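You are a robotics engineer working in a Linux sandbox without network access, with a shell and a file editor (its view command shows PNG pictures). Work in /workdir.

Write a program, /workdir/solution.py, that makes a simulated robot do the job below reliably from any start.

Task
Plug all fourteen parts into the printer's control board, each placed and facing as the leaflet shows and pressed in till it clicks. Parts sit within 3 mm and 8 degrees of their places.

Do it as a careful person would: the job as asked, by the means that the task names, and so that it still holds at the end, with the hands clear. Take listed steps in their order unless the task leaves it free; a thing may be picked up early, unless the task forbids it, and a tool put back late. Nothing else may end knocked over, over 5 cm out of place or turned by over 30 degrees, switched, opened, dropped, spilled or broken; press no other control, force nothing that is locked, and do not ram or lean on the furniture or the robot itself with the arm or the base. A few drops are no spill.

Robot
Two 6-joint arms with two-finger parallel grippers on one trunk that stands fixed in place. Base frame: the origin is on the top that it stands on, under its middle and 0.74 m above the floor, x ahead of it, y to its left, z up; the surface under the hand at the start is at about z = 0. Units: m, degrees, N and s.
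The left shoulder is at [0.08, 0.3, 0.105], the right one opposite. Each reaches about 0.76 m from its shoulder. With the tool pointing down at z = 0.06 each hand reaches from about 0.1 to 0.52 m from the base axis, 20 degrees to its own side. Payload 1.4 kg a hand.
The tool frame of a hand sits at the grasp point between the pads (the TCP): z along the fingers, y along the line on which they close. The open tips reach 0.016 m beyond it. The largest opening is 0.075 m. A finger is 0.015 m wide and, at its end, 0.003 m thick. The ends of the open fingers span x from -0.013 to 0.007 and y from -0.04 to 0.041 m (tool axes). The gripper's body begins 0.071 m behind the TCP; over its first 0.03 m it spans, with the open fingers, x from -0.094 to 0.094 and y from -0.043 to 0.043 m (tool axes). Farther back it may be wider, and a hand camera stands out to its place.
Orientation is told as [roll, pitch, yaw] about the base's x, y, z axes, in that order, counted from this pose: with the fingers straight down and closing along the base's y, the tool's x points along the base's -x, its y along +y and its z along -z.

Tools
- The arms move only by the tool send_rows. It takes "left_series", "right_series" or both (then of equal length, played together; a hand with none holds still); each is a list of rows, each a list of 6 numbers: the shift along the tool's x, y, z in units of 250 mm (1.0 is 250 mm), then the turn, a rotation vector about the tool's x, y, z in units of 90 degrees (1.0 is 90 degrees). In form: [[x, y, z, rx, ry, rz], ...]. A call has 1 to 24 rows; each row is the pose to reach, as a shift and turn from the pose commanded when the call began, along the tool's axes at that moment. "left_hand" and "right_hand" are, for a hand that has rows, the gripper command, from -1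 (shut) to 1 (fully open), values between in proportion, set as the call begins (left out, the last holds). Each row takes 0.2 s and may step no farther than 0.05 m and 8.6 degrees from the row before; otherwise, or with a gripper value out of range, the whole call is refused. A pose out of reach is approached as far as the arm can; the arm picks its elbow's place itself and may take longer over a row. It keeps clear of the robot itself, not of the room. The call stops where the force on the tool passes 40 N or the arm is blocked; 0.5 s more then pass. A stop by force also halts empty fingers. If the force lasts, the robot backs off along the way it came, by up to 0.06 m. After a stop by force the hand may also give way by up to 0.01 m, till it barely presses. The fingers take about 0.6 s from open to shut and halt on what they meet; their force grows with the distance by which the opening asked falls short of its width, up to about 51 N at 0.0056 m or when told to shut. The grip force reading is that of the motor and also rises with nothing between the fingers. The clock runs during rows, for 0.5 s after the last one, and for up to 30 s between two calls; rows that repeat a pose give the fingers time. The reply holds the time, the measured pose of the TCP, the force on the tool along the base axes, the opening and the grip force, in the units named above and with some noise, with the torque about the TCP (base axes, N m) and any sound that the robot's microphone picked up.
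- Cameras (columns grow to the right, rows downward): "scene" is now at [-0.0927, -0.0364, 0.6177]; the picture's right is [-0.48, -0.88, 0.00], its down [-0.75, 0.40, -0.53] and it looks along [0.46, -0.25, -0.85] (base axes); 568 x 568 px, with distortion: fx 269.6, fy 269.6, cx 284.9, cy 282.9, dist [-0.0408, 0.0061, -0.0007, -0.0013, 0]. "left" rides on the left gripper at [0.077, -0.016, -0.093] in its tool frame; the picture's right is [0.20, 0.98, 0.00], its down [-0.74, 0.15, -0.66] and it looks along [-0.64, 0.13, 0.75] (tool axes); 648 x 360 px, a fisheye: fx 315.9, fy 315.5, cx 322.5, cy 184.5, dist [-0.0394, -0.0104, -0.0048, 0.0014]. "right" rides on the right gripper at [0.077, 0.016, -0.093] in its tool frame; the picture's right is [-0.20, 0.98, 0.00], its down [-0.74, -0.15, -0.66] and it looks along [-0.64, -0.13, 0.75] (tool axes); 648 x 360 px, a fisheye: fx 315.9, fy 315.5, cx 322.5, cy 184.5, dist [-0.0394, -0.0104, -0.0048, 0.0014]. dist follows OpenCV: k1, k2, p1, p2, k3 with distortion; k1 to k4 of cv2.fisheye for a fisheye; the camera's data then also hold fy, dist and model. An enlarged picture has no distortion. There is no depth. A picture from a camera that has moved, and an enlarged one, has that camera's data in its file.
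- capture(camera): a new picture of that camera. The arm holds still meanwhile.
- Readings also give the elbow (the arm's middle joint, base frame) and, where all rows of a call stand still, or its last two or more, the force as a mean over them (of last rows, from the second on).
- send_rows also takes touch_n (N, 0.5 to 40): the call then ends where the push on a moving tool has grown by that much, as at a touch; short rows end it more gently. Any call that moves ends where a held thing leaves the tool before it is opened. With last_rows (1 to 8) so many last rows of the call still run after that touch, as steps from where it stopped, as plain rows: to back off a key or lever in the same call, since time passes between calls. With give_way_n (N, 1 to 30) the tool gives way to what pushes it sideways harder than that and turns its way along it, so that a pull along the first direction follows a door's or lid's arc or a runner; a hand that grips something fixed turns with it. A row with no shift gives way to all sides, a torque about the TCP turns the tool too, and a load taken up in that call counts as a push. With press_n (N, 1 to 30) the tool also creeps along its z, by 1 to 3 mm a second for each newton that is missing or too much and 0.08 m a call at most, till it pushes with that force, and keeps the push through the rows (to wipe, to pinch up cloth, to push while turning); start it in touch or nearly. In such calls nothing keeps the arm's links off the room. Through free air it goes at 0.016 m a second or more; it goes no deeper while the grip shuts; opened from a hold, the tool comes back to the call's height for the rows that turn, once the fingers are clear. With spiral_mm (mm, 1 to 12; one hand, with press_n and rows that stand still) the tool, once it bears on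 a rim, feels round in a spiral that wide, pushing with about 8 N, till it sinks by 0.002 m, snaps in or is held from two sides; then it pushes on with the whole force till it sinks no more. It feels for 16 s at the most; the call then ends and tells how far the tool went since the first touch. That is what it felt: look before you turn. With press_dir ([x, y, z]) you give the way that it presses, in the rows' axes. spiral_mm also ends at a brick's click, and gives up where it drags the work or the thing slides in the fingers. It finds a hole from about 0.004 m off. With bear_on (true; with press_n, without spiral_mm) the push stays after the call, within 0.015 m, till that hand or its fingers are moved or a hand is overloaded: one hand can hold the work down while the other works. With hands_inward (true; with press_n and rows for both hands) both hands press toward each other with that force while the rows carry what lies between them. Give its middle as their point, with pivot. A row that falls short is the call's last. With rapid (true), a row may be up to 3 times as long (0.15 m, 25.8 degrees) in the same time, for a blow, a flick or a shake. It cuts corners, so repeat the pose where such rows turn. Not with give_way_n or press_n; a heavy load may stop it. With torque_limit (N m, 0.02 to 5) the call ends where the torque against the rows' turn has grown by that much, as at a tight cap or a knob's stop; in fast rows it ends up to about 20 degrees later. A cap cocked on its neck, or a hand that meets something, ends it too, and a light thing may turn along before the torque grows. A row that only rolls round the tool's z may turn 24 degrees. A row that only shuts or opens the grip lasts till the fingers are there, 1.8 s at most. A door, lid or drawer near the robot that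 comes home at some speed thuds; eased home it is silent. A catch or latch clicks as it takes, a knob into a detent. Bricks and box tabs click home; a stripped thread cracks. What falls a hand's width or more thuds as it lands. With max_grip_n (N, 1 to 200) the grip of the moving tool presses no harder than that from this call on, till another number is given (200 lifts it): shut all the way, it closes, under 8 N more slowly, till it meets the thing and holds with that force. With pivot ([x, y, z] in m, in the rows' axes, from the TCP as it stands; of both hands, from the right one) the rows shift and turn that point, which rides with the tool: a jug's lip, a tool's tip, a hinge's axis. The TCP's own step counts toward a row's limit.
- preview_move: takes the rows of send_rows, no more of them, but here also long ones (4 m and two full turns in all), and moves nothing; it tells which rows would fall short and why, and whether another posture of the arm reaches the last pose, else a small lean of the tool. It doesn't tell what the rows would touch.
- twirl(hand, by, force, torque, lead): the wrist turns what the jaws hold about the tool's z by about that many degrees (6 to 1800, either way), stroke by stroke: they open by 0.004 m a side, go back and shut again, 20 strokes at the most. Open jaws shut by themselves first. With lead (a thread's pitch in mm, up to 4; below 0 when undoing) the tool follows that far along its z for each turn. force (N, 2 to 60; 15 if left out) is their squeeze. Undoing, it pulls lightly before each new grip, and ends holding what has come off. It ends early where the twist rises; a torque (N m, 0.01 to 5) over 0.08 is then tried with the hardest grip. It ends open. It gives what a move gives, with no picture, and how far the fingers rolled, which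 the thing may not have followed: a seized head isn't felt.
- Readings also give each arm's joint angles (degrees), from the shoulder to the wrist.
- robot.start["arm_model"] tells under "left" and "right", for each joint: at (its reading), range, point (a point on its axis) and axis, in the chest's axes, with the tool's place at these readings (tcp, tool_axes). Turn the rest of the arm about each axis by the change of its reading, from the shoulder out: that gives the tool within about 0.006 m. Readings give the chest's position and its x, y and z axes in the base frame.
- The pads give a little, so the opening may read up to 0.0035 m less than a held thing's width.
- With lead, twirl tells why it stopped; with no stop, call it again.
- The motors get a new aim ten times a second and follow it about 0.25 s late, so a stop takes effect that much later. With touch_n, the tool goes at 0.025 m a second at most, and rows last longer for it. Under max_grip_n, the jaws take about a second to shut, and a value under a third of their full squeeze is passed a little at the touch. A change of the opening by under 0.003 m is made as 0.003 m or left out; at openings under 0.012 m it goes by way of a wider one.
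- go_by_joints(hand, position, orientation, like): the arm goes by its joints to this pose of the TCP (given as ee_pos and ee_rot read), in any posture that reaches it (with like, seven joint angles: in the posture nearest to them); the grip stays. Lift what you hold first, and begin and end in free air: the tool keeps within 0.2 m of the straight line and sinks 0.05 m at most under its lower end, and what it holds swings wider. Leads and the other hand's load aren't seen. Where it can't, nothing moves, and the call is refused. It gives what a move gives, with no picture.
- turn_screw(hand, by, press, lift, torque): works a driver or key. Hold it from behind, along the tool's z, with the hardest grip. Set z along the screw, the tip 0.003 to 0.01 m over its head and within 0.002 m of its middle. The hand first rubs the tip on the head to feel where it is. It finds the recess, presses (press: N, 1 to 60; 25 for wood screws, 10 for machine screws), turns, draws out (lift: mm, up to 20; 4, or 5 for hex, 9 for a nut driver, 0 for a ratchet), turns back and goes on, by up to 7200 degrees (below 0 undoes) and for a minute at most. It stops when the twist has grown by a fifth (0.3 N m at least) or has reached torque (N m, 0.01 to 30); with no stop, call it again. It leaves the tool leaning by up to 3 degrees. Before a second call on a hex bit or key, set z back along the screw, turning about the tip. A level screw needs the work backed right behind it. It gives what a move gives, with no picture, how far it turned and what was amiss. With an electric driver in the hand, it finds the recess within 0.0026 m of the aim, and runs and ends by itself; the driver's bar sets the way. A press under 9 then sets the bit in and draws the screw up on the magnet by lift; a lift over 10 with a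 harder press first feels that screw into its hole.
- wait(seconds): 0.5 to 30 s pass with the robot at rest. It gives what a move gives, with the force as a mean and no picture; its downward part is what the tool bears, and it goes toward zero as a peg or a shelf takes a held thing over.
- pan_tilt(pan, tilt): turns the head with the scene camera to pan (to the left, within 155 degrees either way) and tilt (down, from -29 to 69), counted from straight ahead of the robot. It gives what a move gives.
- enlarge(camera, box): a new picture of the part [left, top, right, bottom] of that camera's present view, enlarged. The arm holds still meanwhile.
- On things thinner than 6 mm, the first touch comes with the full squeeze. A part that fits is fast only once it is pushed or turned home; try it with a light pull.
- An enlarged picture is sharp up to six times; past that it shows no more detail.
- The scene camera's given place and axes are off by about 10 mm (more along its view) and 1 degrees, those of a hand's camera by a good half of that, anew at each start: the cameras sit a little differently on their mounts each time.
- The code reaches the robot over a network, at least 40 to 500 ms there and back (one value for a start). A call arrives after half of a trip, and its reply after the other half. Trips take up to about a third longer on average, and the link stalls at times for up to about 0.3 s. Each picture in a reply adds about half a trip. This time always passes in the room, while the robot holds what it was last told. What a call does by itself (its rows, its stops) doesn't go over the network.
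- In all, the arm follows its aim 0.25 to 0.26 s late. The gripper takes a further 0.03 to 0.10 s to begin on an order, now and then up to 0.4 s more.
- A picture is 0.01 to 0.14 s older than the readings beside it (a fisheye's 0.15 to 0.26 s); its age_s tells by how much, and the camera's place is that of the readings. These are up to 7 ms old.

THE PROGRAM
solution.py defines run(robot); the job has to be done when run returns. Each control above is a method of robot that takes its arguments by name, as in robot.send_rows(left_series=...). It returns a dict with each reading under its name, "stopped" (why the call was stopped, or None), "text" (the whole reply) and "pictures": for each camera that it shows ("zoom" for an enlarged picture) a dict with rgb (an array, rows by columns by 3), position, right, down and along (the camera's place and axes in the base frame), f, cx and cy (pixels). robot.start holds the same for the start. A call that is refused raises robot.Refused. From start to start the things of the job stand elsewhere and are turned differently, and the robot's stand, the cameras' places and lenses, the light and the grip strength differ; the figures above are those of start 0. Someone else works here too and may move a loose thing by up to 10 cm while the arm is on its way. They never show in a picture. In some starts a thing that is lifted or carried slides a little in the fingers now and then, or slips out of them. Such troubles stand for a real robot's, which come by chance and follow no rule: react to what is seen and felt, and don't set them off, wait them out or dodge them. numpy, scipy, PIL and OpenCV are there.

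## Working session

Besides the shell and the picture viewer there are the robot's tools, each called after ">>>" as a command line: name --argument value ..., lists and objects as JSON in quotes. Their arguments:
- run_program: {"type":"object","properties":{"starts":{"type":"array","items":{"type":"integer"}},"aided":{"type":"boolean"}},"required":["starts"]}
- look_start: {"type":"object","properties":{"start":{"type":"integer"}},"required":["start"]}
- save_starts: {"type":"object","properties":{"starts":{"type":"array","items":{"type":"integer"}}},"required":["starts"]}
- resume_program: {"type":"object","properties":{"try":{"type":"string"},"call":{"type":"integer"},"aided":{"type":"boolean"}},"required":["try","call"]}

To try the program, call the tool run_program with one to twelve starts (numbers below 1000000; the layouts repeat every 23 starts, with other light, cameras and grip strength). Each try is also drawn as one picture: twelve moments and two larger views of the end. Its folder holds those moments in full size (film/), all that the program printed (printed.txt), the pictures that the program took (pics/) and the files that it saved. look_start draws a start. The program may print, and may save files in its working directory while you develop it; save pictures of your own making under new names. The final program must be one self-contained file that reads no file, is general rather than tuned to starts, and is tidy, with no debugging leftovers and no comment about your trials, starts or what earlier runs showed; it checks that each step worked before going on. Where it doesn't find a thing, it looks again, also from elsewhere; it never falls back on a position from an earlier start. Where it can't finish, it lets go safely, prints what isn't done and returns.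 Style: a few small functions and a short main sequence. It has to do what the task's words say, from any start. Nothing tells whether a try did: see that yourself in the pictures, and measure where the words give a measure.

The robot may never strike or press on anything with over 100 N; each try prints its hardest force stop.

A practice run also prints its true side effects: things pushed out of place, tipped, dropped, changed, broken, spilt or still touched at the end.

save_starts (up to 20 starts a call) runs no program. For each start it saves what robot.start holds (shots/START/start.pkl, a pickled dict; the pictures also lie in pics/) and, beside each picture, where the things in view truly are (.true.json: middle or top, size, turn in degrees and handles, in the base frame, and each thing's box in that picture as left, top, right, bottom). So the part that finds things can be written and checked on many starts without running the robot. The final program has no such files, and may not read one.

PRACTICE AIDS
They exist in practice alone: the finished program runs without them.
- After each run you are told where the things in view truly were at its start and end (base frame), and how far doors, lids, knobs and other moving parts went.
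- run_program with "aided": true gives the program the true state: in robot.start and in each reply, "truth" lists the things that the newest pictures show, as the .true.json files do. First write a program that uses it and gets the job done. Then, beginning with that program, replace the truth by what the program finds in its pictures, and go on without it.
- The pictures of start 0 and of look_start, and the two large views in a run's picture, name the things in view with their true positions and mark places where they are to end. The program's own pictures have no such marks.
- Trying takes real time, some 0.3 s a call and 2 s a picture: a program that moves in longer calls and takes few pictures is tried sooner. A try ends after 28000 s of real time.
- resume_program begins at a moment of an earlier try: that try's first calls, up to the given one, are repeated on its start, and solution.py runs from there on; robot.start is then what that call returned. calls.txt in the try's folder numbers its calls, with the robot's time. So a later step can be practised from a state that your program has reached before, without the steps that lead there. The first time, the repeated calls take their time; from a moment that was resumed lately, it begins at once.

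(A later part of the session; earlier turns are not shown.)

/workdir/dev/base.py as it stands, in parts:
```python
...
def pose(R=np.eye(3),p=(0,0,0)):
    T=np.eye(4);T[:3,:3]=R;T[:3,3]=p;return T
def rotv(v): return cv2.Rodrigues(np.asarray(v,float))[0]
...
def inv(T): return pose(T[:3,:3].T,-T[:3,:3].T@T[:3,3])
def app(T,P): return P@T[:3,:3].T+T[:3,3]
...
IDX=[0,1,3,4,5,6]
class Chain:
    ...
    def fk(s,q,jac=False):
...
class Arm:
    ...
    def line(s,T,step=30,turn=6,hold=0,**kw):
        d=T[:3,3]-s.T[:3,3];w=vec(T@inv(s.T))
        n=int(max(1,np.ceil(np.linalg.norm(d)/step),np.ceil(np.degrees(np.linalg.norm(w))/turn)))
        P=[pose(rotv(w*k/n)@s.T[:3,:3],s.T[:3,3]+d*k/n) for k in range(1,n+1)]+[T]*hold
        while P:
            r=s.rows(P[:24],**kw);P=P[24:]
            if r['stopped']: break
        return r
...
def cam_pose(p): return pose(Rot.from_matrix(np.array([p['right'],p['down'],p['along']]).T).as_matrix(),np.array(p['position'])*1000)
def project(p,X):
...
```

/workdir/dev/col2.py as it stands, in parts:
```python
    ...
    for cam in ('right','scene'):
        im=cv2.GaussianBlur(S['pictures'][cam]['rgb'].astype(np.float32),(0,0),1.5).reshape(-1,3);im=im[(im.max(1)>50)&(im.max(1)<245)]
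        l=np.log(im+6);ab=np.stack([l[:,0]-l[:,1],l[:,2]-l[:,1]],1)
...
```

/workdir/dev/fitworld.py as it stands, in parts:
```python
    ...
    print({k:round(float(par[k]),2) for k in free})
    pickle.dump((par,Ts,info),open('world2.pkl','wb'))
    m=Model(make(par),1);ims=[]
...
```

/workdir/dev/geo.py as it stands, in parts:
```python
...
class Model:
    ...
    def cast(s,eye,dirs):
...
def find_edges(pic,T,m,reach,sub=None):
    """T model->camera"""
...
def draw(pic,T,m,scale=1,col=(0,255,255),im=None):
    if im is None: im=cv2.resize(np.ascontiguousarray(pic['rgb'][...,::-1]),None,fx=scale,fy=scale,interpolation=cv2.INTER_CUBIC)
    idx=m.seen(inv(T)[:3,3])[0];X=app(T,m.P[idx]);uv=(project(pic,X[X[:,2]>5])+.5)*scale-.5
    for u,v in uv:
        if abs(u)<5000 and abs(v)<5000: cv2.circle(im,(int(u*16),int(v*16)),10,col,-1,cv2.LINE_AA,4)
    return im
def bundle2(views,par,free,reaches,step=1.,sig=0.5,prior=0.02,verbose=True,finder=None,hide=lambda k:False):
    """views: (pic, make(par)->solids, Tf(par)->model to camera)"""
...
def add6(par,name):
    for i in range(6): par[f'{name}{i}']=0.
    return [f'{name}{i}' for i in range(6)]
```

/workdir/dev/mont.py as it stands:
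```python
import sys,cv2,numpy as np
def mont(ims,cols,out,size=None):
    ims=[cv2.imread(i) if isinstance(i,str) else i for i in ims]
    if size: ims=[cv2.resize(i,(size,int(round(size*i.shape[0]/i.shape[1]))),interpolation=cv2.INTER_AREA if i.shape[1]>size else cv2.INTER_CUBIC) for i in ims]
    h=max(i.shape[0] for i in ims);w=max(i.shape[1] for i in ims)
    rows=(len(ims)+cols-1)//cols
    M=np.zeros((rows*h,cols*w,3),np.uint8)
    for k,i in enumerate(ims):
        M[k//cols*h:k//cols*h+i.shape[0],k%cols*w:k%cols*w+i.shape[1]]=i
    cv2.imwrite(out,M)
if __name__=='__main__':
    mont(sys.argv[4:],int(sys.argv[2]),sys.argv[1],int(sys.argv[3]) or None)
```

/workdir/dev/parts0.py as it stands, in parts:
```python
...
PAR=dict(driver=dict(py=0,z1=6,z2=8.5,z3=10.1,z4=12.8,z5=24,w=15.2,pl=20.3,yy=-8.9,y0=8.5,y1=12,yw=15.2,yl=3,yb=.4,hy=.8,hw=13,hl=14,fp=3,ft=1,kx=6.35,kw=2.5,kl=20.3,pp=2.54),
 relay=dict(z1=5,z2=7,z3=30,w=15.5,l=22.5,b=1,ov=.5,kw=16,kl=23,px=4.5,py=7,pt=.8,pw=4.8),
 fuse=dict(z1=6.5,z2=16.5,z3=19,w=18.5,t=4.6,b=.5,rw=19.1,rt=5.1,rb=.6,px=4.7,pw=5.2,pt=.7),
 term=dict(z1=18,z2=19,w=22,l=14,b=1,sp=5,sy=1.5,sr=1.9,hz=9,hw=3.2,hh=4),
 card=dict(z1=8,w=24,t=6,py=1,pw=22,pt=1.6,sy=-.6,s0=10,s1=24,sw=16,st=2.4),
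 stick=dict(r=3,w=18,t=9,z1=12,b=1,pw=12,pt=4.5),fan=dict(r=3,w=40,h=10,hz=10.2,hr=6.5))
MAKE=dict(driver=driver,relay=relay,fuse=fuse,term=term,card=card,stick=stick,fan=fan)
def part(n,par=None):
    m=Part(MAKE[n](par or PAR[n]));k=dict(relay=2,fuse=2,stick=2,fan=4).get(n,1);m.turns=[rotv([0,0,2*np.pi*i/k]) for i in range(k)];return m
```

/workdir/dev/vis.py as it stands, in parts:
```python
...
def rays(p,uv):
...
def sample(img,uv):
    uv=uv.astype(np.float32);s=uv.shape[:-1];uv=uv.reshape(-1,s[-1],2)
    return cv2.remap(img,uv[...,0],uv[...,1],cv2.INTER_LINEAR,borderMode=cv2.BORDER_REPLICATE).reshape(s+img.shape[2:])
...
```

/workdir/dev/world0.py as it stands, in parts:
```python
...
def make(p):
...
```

View /tmp/a.png

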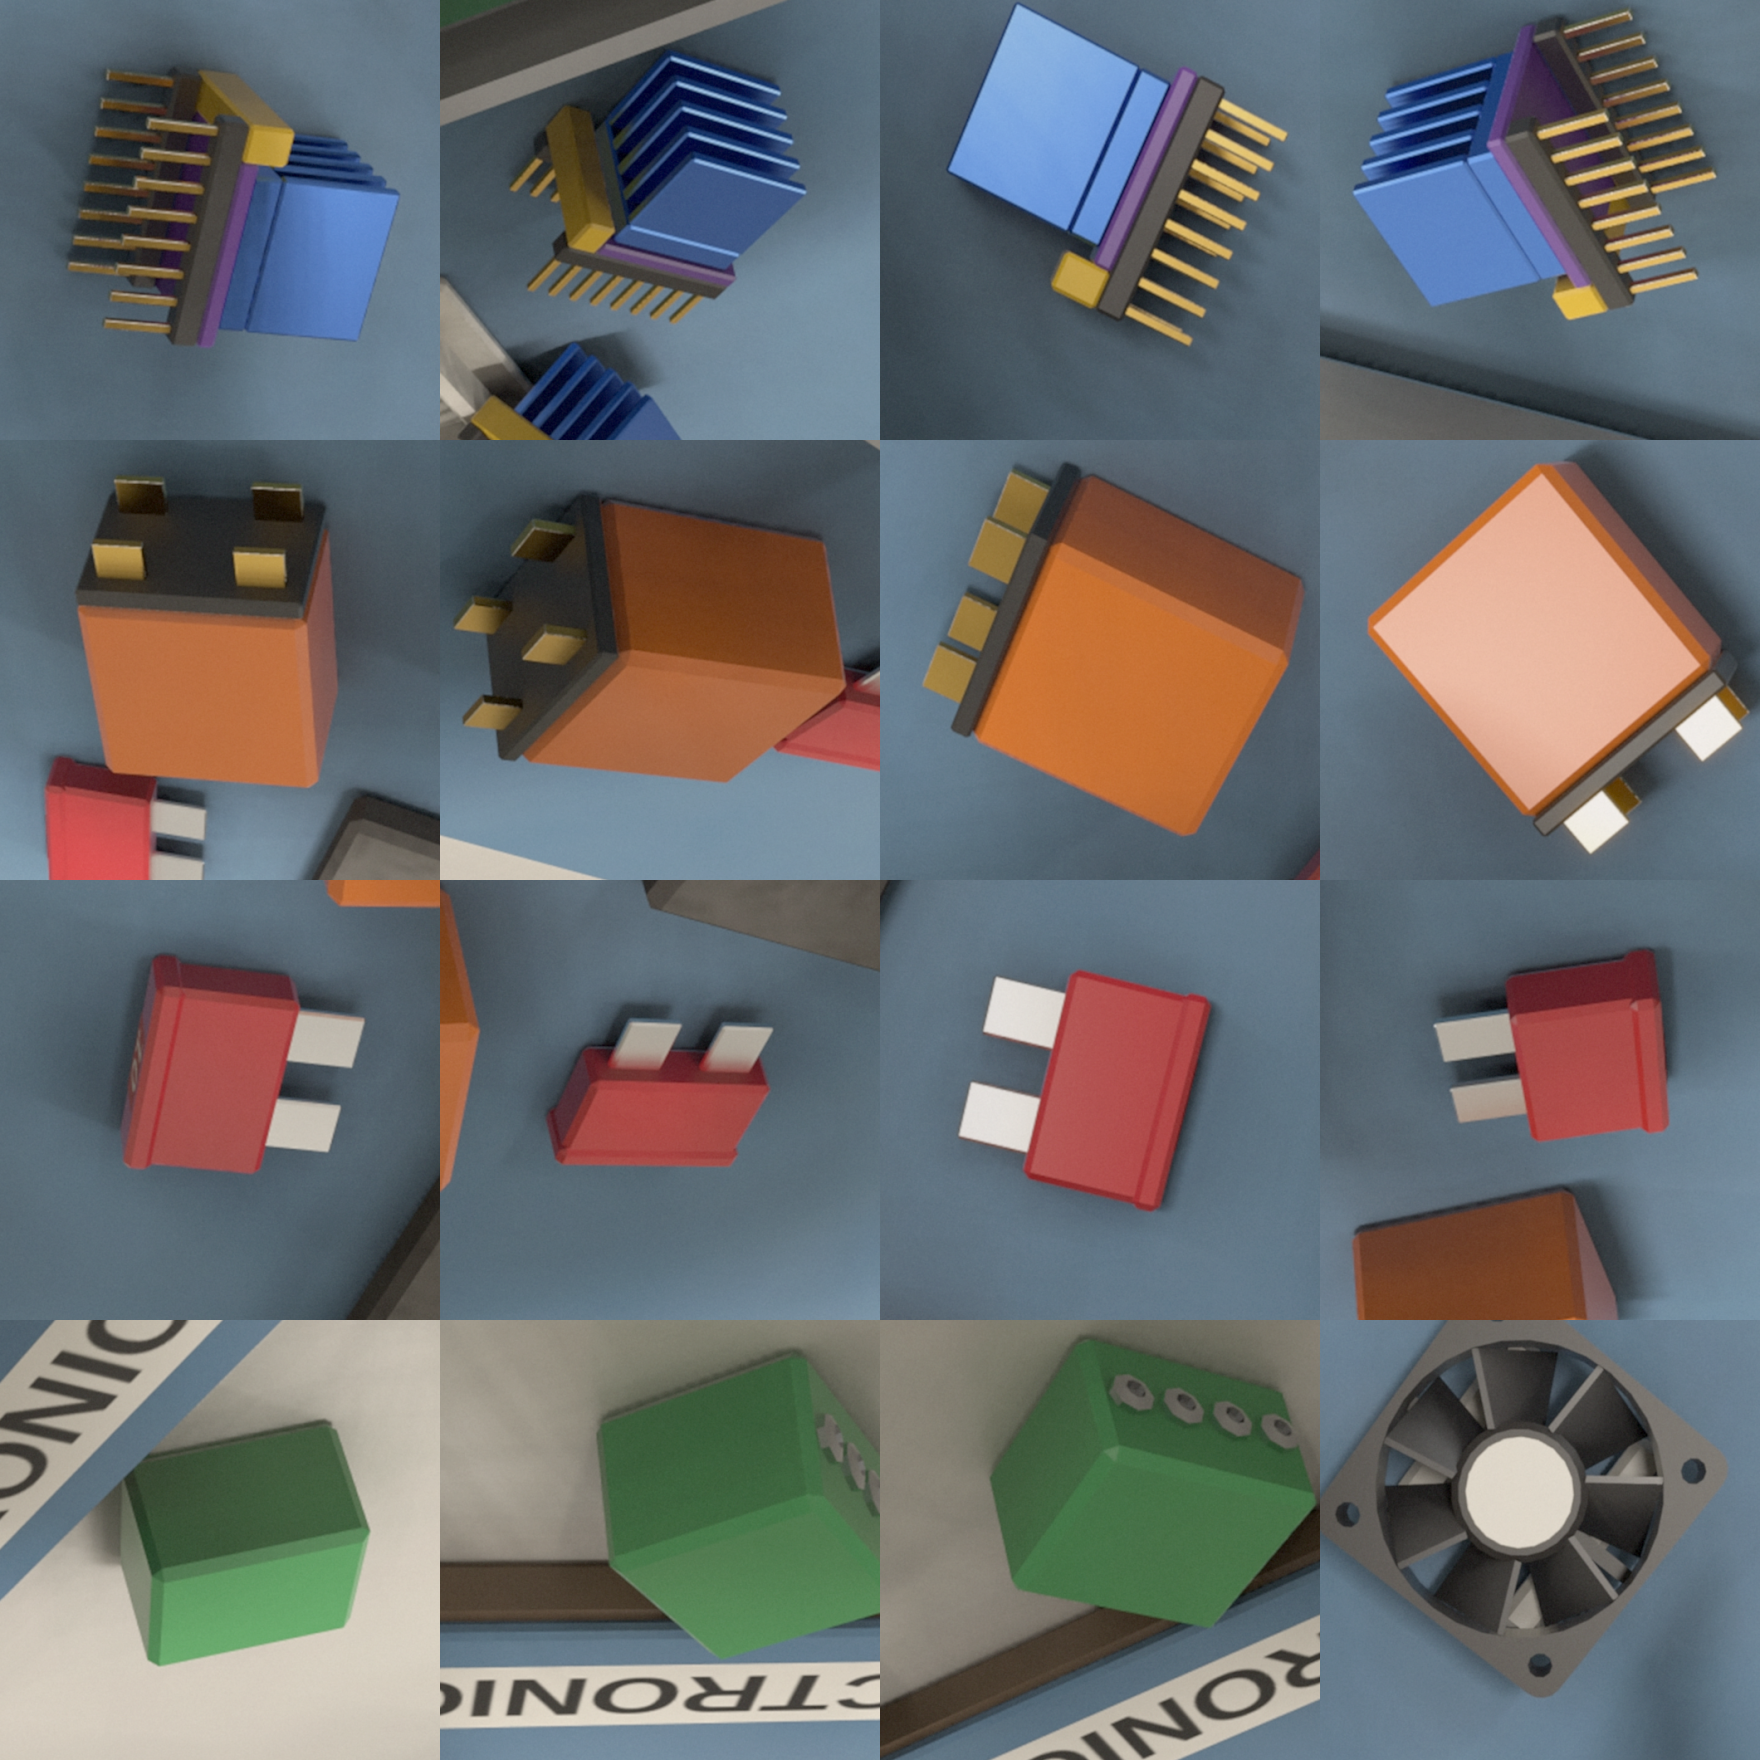

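```bash
cd /workdir/dev; cat > fitparts.py <<'E'
from parts0 import *
from mont import mont
np.set_printoptions(precision=2,suppress=True,linewidth=170)
L=[e for e in pickle.load(open('../runs/008_start0/log.pkl','rb')) if not isinstance(e['tag'],tuple)][1::2];C=pickle.load(open('c008b.pkl','rb'))['C']
tg=dict(driver=(234,-209,16),driver2=(426,-382,16),relay=(376,-247,16),fuse=(376,-205,11),term=(137,-86,7),card=(268,-520,27),stick=(213,-520,31),fan=(268,-605,20))
def fg(e):
    im=cv2.GaussianBlur(e['rgb'].astype(np.float32),(0,0),2);l=np.log(im+6);ab=np.stack([l[...,0]-l[...,1]-.055,l[...,2]-l[...,1]+.105],-1)
    return (np.linalg.norm(ab,axis=-1)>.15)&(np.linalg.norm(ab-[-.28,.24],axis=-1)>.15)
out={};ims=[]
t1=pickle.load(open('t1.pkl','rb'));L0=pickle.load(open('../runs/008_start0/log.pkl','rb'));C0=pickle.load(open('c008.pkl','rb'))
for n,c in tg.items():
    k=n.rstrip('2');m=part(k);V=[(e,cc) for e,cc in zip(L,C) if e['tag']==n]
    if k in('card','stick','fan'): R=rotv([0,0,-np.pi/2])
    elif k in('driver','relay'):
        i=[i for i in t1 if L0[i]['tag']==n][1];R=(C0[i]@t1[i])[:3,:3]
    else:
        best=[]
        for s in(1,-1):
          for a in range(0,360,5):
            R=rotv([0,0,np.radians(a)])@rotv([s*np.pi/2,0,0]);W=pose(R,c-R@m.centre);sc=0
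            for e,cc in V:
                if 'fg' not in e: e['fg']=fg(e)[::16,::16].ravel()*2.-1
                uv=np.stack(np.meshgrid(np.arange(0,648,16),np.arange(0,648,16)),-1).reshape(-1,2);I=inv(W)@cc
                kk=m.cast(I[:3,3],rays(e,uv)@I[:3,:3].T)[0];sc+=(e['fg']*np.where(m.colour[kk]=='steel',-1,1))[kk>=0].sum()
            best.append((sc,s,a,R))
        best.sort(key=lambda b:-b[0]);print([b[:3] for b in best[:8]]);R=[b for b in best if b[1]==1][0][3]
    W=pose(R,c-R@m.centre);par=dict(PAR[k]);fr=add6(par,'w');cams=[]
    for i in range(len(V)): cams+=add6(par,f'c{i}_')
    mk=lambda p:MAKE[k](p)
    views=[(e,mk,lambda p,i=i,cc=cc:inv(cc)@pose(p=[p[f'c{i}_{j}'] for j in range(3)])@W@six(p,'w',m.centre)) for i,(e,cc) in enumerate(V)]
    cams=[x for x in cams if x[-1] in '012'];pr=lambda x:300 if x in cams else .02 if x in fr else 5
    def sil(p,T,m,reach):
        r=find_edges(p,T,m,reach);ok=(r[4]!=r[5])&(r[4]!='gold')&(r[5]!='gold');return [a[ok] for a in r]
    par=bundle2(views,par,fr,[30,30,20,20,12],finder=sil,prior=pr,verbose=False)
    par=bundle2(views,par,fr+cams,[20,12,12,8,8,5,5],finder=sil,prior=pr,verbose=False)
    print(n,end=' ');par=bundle2(views,par,fr+cams+[x for x in PAR[k]],[6,5,5,4,4,3,3,3,2,2,2],prior=pr,hide=lambda x:x in cams+fr,step=.7)
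    W2=W@six(par,'w',m.centre);print('   ',app(W2,m.centre),W2[:3,:3].T.ravel(),np.std([par[x] for x in cams]).round(2))
    mm=Model(mk(par),.7);out[n]=(par,[(e,v[2](par)) for v,(e,cc) in zip(views,V)])
    ims+=[draw(v[0],v[2](par),mm,1)[60:590,60:590] for v in views[1:6]]
    for e,cc in V: e.pop('img',0);e.pop('fg',0)
pickle.dump(out,open('parts.pkl','wb'))
mont(ims,8,'/tmp/a.png',250)
E
export OMP_NUM_THREADS=1 OPENBLAS_NUM_THREADS=1; time python fitparts.py
```

```text
driver median |r| 0.502 py=0.03 z1=6.13 z2=8.63 z3=10.23 z4=13.20 z5=24.02 w=14.71 pl=20.08 yy=-8.57 y0=8.64 y1=12.45 yw=14.38 yl=3.12 yb=0.06 hy=1.21 hw=13.78 hl=13.67 fp=3.09 ft=0.59 kx=6.31 kw=2.23 kl=20.15 pp=2.55
    [ 234.41 -208.68   16.12] [-0.   0.   1.  -0.6  0.8 -0.  -0.8 -0.6 -0. ] 0.16
driver2 median |r| 0.694 py=0.11 z1=5.88 z2=8.41 z3=10.01 z4=13.02 z5=23.82 w=14.77 pl=20.39 yy=-8.82 y0=8.46 y1=12.49 yw=14.91 yl=3.22 yb=0.24 hy=1.07 hw=13.76 hl=13.69 fp=3.07 ft=1.25 kx=6.48 kw=1.82 kl=20.43 pp=2.54
    [ 425.58 -382.02   16.36] [-0.01 -0.    1.   -0.44 -0.9  -0.01  0.9  -0.44  0.  ] 0.15
relay median |r| 0.465 z1=4.64 z2=6.99 z3=29.87 w=15.45 l=23.02 b=1.04 ov=1.04 kw=16.02 kl=23.12 px=4.89 py=6.97 pt=0.44 pw=4.92
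    [ 376.35 -247.24   16.88] [-0.   -0.01  1.    0.93  0.36  0.   -0.36  0.93  0.01] 0.26
[(np.float64(1103.0), 1, 100), (np.float64(1103.0), -1, 280), (np.float64(1100.0), 1, 105), (np.float64(1100.0), -1, 285), (np.float64(1077.0), 1, 110), (np.float64(1077.0), -1, 290), (np.float64(1055.0), 1, 95), (np.float64(1055.0), -1, 275)]
fuse median |r| 0.429 z1=6.35 z2=16.43 z3=18.85 w=18.63 t=4.88 b=0.61 rw=19.21 rt=6.21 rb=0.59 px=4.71 pw=5.30 pt=0.00
    [ 376.32 -205.26   11.42] [-0.24  0.97  0.    0.01  0.    1.    0.97  0.24 -0.01] 0.33
[(np.float64(2014.0), -1, 30), (np.float64(2010.0), -1, 35), (np.float64(1984.0), -1, 40), (np.float64(1978.0), 1, 215), (np.float64(1969.0), -1, 25), (np.float64(1960.0), 1, 210), (np.float64(1957.0), 1, 220), (np.float64(1946.0), -1, 215)]
term median |r| 0.37 z1=18.02 z2=18.74 w=22.06 l=14.44 b=1.00 sp=5.12 sy=0.82 sr=1.39 hz=9.00? hw=3.20? hh=4.00?
    [136.75 -85.28   6.74] [-0.81 -0.58  0.   -0.    0.    1.   -0.58  0.81 -0.  ] 0.24
card median |r| 0.96 z1=7.90 w=24.42 t=5.77 py=1.01 pw=21.96 pt=1.58 sy=-0.95 s0=9.86 s1=24.26 sw=15.95 st=2.14
    [ 267.62 -520.92   27.03] [ 0.01 -1.   -0.03  1.    0.01  0.03 -0.03 -0.03  1.  ] 0.16
stick median |r| 0.719 r=2.74 w=17.72 t=8.95 z1=11.70 b=1.03 pw=11.84 pt=4.46
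    [ 211.51 -519.76   28.82] [-0.02 -1.    0.07  1.   -0.02  0.06 -0.06  0.07  1.  ] 0.08
fan median |r| 0.194 r=3.03 w=40.20 h=10.05 hz=10.18 hr=6.54
    [ 268.23 -605.71   20.14] [ 0. -1. -0.  1.  0.  0. -0. -0.  1.] 0.3
real	0m16.483s
user	0m16.098s
sys	0m0.343s
```

View /tmp/a.png

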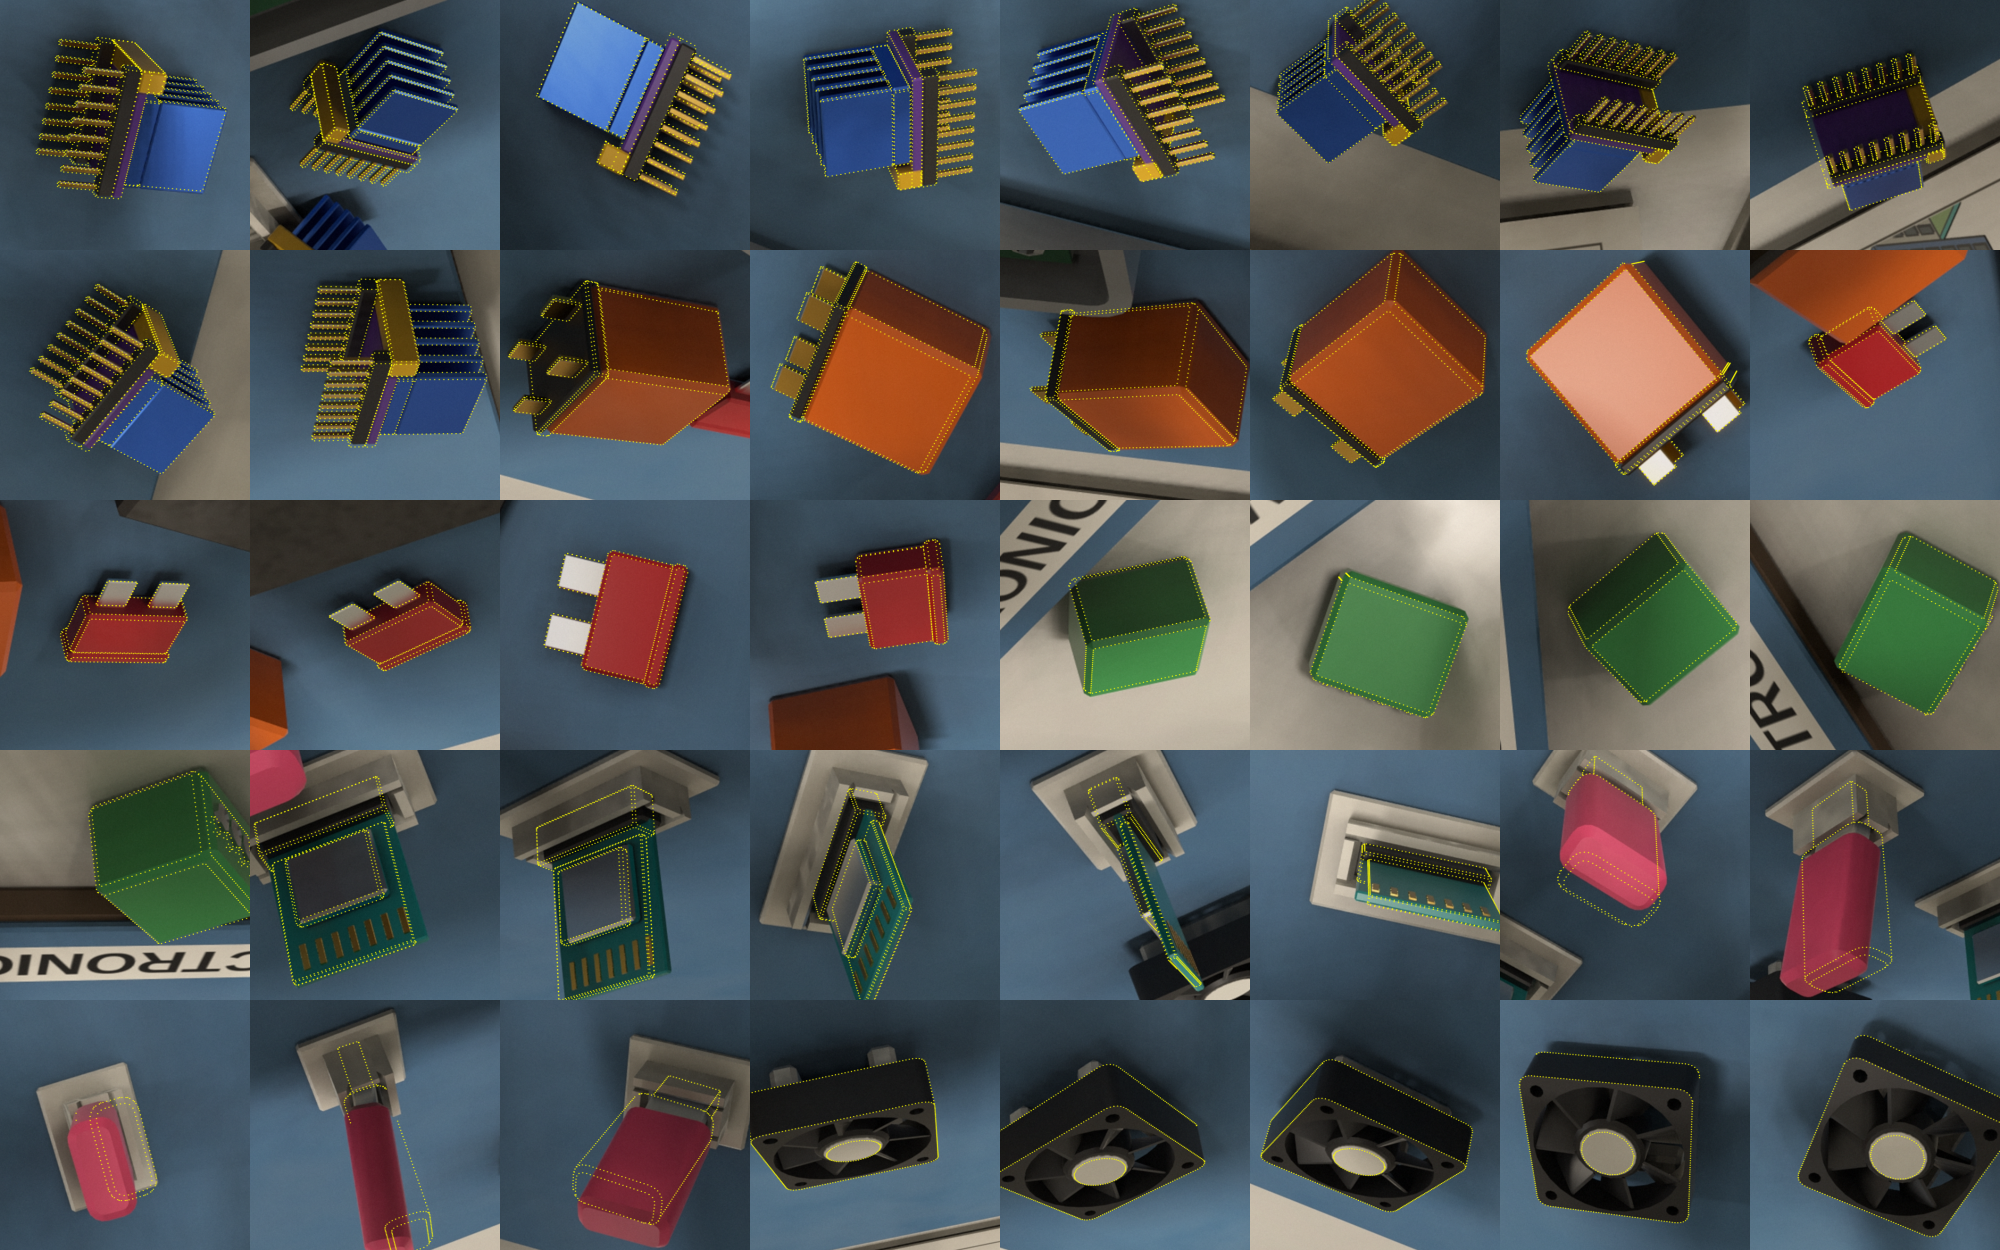

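```bash
cd /workdir/dev; cat > col3.py <<'E'
from fitworld import *
from parts0 import MAKE
st={};gain=np.exp([-.055,0,.105])
def add(e,T,m,skip=()):
    C=inv(T);uv=np.stack(np.meshgrid(np.arange(4,648,8),np.arange(4,648,8)),-1).reshape(-1,2)
    c=[m.colour[m.cast(C[:3,3],rays(e,uv+d)@C[:3,:3].T)[0]] for d in((6,6),(-6,6),(6,-6),(-6,-6))]
    ok=(c[0]==c[1])&(c[0]==c[2])&(c[0]==c[3]);im=cv2.GaussianBlur(e['rgb'].astype(np.float32),(0,0),1)*gain
    if 'm' in e: ok&=e['m'][uv[:,1],uv[:,0]]==0
    for k in set(c[0])-set(skip): st.setdefault(str(k),[]).append(im[uv[:,1],uv[:,0]][(c[0]==k)&ok])
par,Ts,info=pickle.load(open('world2.pkl','rb'));m=Model(make(par),5)
for g,T in zip(G,Ts):
    if g[0]['tag'] in('sdriver','srelay','sfuse','sterm','scard','susb','sfan','board'): add(g[1],T,m,('air','foam','cap','brown','floor','chip'))
st={'w_'+k:v for k,v in st.items()}
P=pickle.load(open('parts.pkl','rb'))
for n,(p,V) in P.items():
    for e,T in V: add(e,T,Model(MAKE[n.rstrip('2')](p),5),('air',))
st={k:np.vstack(v) for k,v in st.items()};pickle.dump(st,open('cols.pkl','wb'))
ims=[]
for k,v in st.items():
    im=np.full((300,300,3),255,np.uint8);v=v[np.random.permutation(len(v))[:3000]];l=np.log(v+6);ab=np.stack([l[:,0]-l[:,1],l[:,2]-l[:,1]],1)
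    for t in np.arange(-2,2.1,.5): x=int(150+t*75);cv2.line(im,(x,0),(x,300),(200,200,200) if t else (0,0,0));cv2.line(im,(0,x),(300,x),(200,200,200) if t else (0,0,0))
    for (a,b),c in zip(ab,v): cv2.circle(im,(int(150+a*75),int(150-b*75)),1,tuple(map(float,c[::-1])),-1)
    cv2.putText(im,k,(5,20),0,.6,(0,0,0));ims.append(im)
mont(ims,6,'/tmp/a.png')
E
export OMP_NUM_THREADS=1 OPENBLAS_NUM_THREADS=1; time python col3.py
```

```text
real	0m8.287s
user	0m7.848s
sys	0m0.495s
```

View /tmp/a.png

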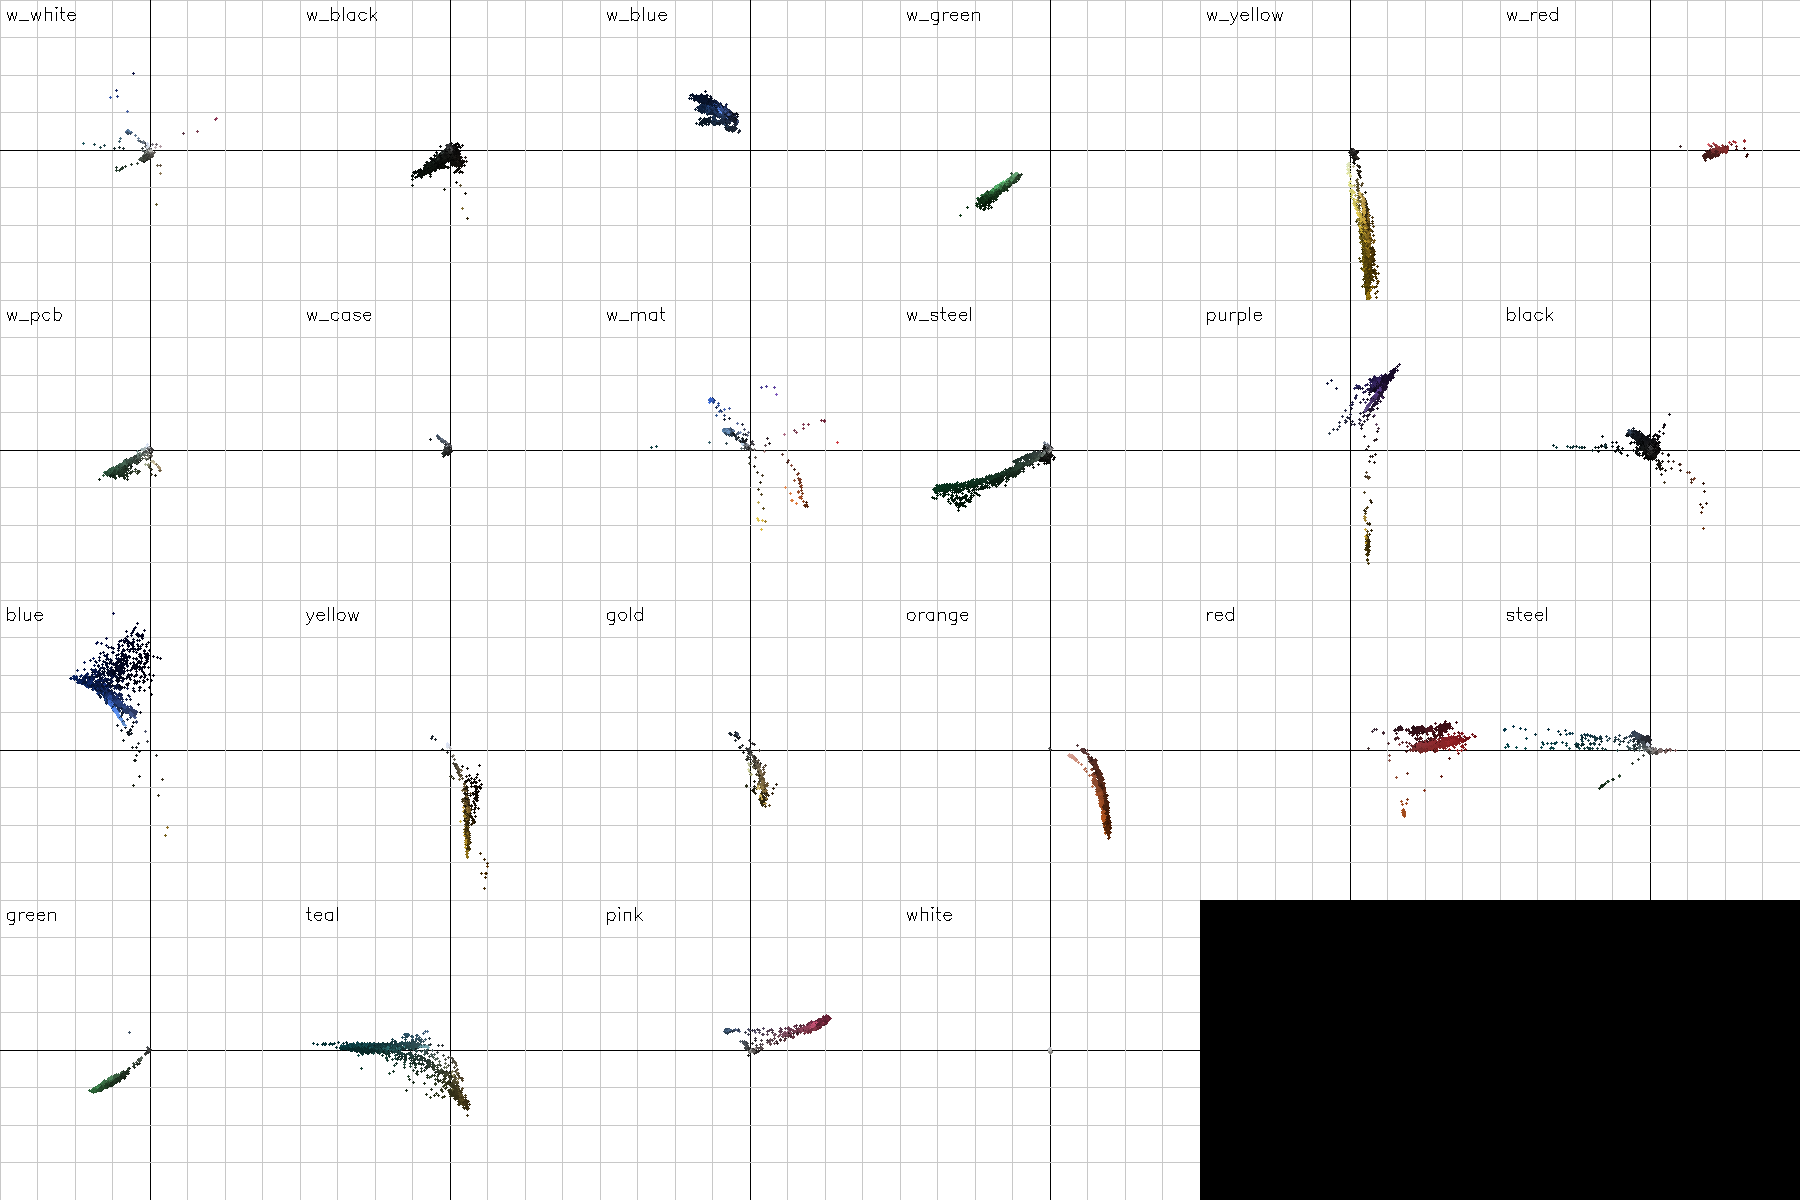

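```bash
cd /workdir/dev; cat > k1.py <<'E'
from geo import *
import json,glob
np.set_printoptions(precision=3,suppress=True,linewidth=170)
for i in (0,1,11):
  S=pickle.load(open(f'../shots/{i}/start.pkl','rb'))
  for side in('right','left')[:2 if i==0 else 1]:
    ch=Chain(S,side);T,J,P=ch.fk(np.radians([0,0,90,0,90,0]),True)
    print(i,side,np.degrees(ch.at),S['chest position'],S['chest axes']);print(np.hstack([P,J[3:].T]));print(T[:3])
    print('fk-reading',(ch.fk(np.radians(S[side+'_joint angles'])[IDX])[:3,3]-np.array(S[side+'_ee_pos'])*1000))
for i in range(20):
    d=json.load(open(f'../shots/{i}/pics/000_scene.true.json'))['things'];b=[t for t in d if 'board' in t['name'] and 'fan' not in t['name']][0];c=np.array(b['centre'][:2])-[.04,0]
    known=('driver','fuse','terminal','relay','card','stick','fan','electronics')
    print(i,c,[(t['name'],(np.array(t['centre'][:2])-c).round(3).tolist(),t['size'][:2]) for t in d if not any(k in t['name'] for k in known)])
E
python k1.py
```

```text
0 right [ 0.46 25.39 73.55 81.68 89.41  0.71] [-0.0001, 0.0001, 0.1049] [[1.0, 0.0, 0.0], [0.0, 1.0, 0.0], [0.0, 0.0, 1.0]]
[[  59.9   -299.9     64.       0.       0.       1.   ]
 [  79.901 -299.861  104.9      0.       1.       0.   ]
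 [  79.907 -299.866  368.902    0.       1.      -0.   ]
 [ 324.966 -299.884  428.914    0.       1.      -0.   ]
 [ 398.944 -299.895  468.318   -0.      -0.      -1.   ]
 [ 434.274 -299.942  428.899    1.       0.      -0.   ]]
[[  -0.      -0.       1.     565.272]
 [   0.       1.       0.    -299.876]
 [  -1.       0.      -0.     384.824]]
fk-reading [-0.475  0.255 -0.217]
0 left [ 0.52 24.69 76.25 79.29 89.39  0.91] [-0.0001, 0.0001, 0.1049] [[1.0, 0.0, 0.0], [0.0, 1.0, 0.0], [0.0, 0.0, 1.0]]
[[ 59.9   300.1    64.      0.      0.     -1.   ]
 [ 79.901 300.082 104.9     0.      1.      0.   ]
 [ 79.913 300.085 368.944   0.      1.      0.   ]
 [324.892 300.072 428.926   0.      1.      0.   ]
 [398.934 300.127 468.425  -0.      0.      1.   ]
 [434.195 300.141 428.968  -1.      0.     -0.   ]]
[[ -0.      0.      1.    565.188]
 [  0.      1.     -0.    300.126]
 [ -1.      0.     -0.    384.905]]
fk-reading [-0.039  0.253 -0.167]
1 right [ 0.49 25.4  73.63 81.68 89.43  0.78] [-0.0, 0.0, 0.1051] [[1.0, 0.0, 0.0], [0.0, 1.0, 0.0], [0.0, 0.0, 1.0]]
[[  60.    -300.      64.2      0.       0.       1.   ]
 [  80.001 -299.971  105.1     -0.       1.       0.   ]
 [  79.961 -299.945  369.103   -0.       1.       0.   ]
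 [ 324.99  -299.995  429.104   -0.       1.       0.   ]
 [ 399.006 -300.023  468.625   -0.      -0.      -1.   ]
 [ 434.299 -300.03   429.161    1.       0.      -0.   ]]
[[  -0.      -0.       1.     565.269]
 [   0.       1.       0.    -299.933]
 [  -1.       0.      -0.     385.091]]
fk-reading [-0.071 -0.038  0.225]
11 right [-58.62   1.93 102.83  76.05  90.61 -58.14] [-0.0001, -0.0001, 0.105] [[1.0, 0.0, 0.0], [0.0, 1.0, 0.0], [0.0, 0.0, 1.0]]
[[  59.9   -300.1     64.1      0.       0.       1.   ]
 [  79.914 -300.125  105.      -0.       1.       0.   ]
 [  79.957 -300.07   369.051   -0.       1.       0.   ]
 [ 324.935 -300.084  429.044   -0.       1.       0.   ]
 [ 398.984 -300.089  468.511   -0.      -0.      -1.   ]
 [ 434.247 -300.075  429.077    1.      -0.      -0.   ]]
[[  -0.       0.       1.     565.299]
 [   0.       1.      -0.    -300.007]
 [  -1.       0.      -0.     385.037]]
fk-reading [-0.14   0.159  0.257]
0 [ 0.258 -0.35 ] [('drop off tray', [0.2, 0.62], [0.24, 0.36])]
1 [ 0.258 -0.35 ] [('drop off tray', [0.2, 0.62], [0.24, 0.36])]
2 [ 0.308 -0.3  ] [('control board case', [0.0, 0.0], [0.216, 0.152])]Traceback (most recent call last):
  File "/workdir/dev/k1.py", line 11, in <module>
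    d=json.load(open(f'../shots/{i}/pics/000_scene.true.json'))['things'];b=[t for t in d if 'board' in t['name'] and 'fan' not in t['name']][0];c=np.array(b['centre'][:2])-[.04,0]
                                                                            ~~~~~~~~~~~~~~~~~~~~~~~~~~~~~~~~~~~~~~~~~~~~~~~~~~~~~~~~~~~~~~~~~^^^
IndexError: list index out of range
```

```bash
cd /workdir/dev; cat > k2.py <<'E'
import json,glob,numpy as np
for i in range(20):
    d=sum([json.load(open(f))['things'] for f in glob.glob(f'../shots/{i}/pics/*.true.json')],[]);c=np.array([t for t in d if 'fan' in t['name']][0]['centre'][:2])-[.01,-.255]
    known=('driver','fuse','terminal','relay','card','stick','fan','electronics')
    print(i,c.round(3),sorted({(t['name'],*(np.array(t['centre'])*1000-np.r_[c,0]*1000).round().astype(int).tolist(),*t['size']) for t in d if not any(k in t['name'] for k in known)}))
E
python k2.py; python - <<'E'
import sys;sys.path.insert(0,'/workdir/dev')
from vis import *
from mont import mont
ims=[]
for i,c in ((0,(258,-350)),(2,(308,-300)),(3,None),(10,None),(11,None),(16,None)):
    S=pickle.load(open(f'/workdir/shots/{i}/start.pkl','rb'));p=S['pictures']['scene'];C=cam_pose(p)
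    g=np.stack(np.meshgrid(np.arange(600,-1000,-2.),np.arange(800,-150,-2.)),-1)[...,::-1];X=np.concatenate([g,np.zeros(g.shape[:2]+(1,))],-1)
    im=sample(p['rgb'],project(p,app(inv(C),X)))[...,::-1].copy()
    for x in range(0,800,100): cv2.line(im,(0,(800-x)//2),(800,(800-x)//2),(0,0,255),1);cv2.putText(im,str(x),(0,(800-x)//2),0,.4,(0,0,255))
    for y in range(-900,600,300): cv2.line(im,((600-y)//2,0),((600-y)//2,500),(0,0,255),1);cv2.putText(im,str(y),((600-y)//2,12),0,.4,(0,0,255))
    ims.append(im)
mont(ims,2,'/tmp/a.png')
E
```

```text
0 [ 0.258 -0.35 ] [('drop off tray', 200, 620, 30, 0.24, 0.36, 0.06)]
1 [ 0.258 -0.35 ] [('drop off tray', 200, 620, 30, 0.24, 0.36, 0.06)]
2 [ 0.308 -0.3  ] [('control board case', 0, 0, 23, 0.216, 0.152, 0.029)]
3 [ 0.258 -0.15 ] [('drop off tray', 200, 620, 30, 0.24, 0.36, 0.06), ('site model leaflet', 314, -225, 133, 0.42, 0.193, 0.265)]
4 [ 0.308 -0.3  ] [('control board case', 0, 0, 23, 0.216, 0.152, 0.029)]
5 [ 0.258 -0.35 ] [('drop off tray', 200, 620, 30, 0.24, 0.36, 0.06)]
6 [ 0.258 -0.35 ] [('control board case', 0, 0, 23, 0.216, 0.152, 0.029), ('drop off tray', 200, 620, 30, 0.24, 0.36, 0.06)]
7 [ 0.258 -0.35 ] [('drop off tray', 200, 620, 30, 0.24, 0.36, 0.06)]
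8 [ 0.258 -0.35 ] [('drop off tray', 200, 620, 30, 0.24, 0.36, 0.06)]
9 [ 0.258 -0.35 ] [('drop off tray', 200, 620, 30, 0.24, 0.36, 0.06)]
10 [ 0.308 -0.2  ] [('control board case', 0, 0, 23, 0.216, 0.152, 0.029)]
11 [ 0.308 -0.3  ] [('control board case', 0, 0, 23, 0.216, 0.152, 0.029), ('drop off tray', 200, 620, 30, 0.24, 0.36, 0.06)]
12 [ 0.258 -0.35 ] [('drop off tray', 200, 620, 30, 0.24, 0.36, 0.06)]
13 [ 0.258 -0.35 ] [('drop off tray', 200, 620, 30, 0.24, 0.36, 0.06)]
14 [ 0.258 -0.35 ] [('drop off tray', 200, 620, 30, 0.24, 0.36, 0.06)]
15 [ 0.258 -0.35 ] [('drop off tray', 200, 620, 30, 0.24, 0.36, 0.06)]
16 [ 0.308 -0.2  ] [('control board case', 0, 0, 23, 0.216, 0.152, 0.029)]
17 [ 0.308 -0.3  ] [('control board case', 0, 0, 23, 0.216, 0.152, 0.029)]
18 [ 0.258 -0.35 ] [('drop off tray', 200, 620, 30, 0.24, 0.36, 0.06)]
19 [ 0.258 -0.35 ] [('drop off tray', 200, 620, 30, 0.24, 0.36, 0.06)]
```

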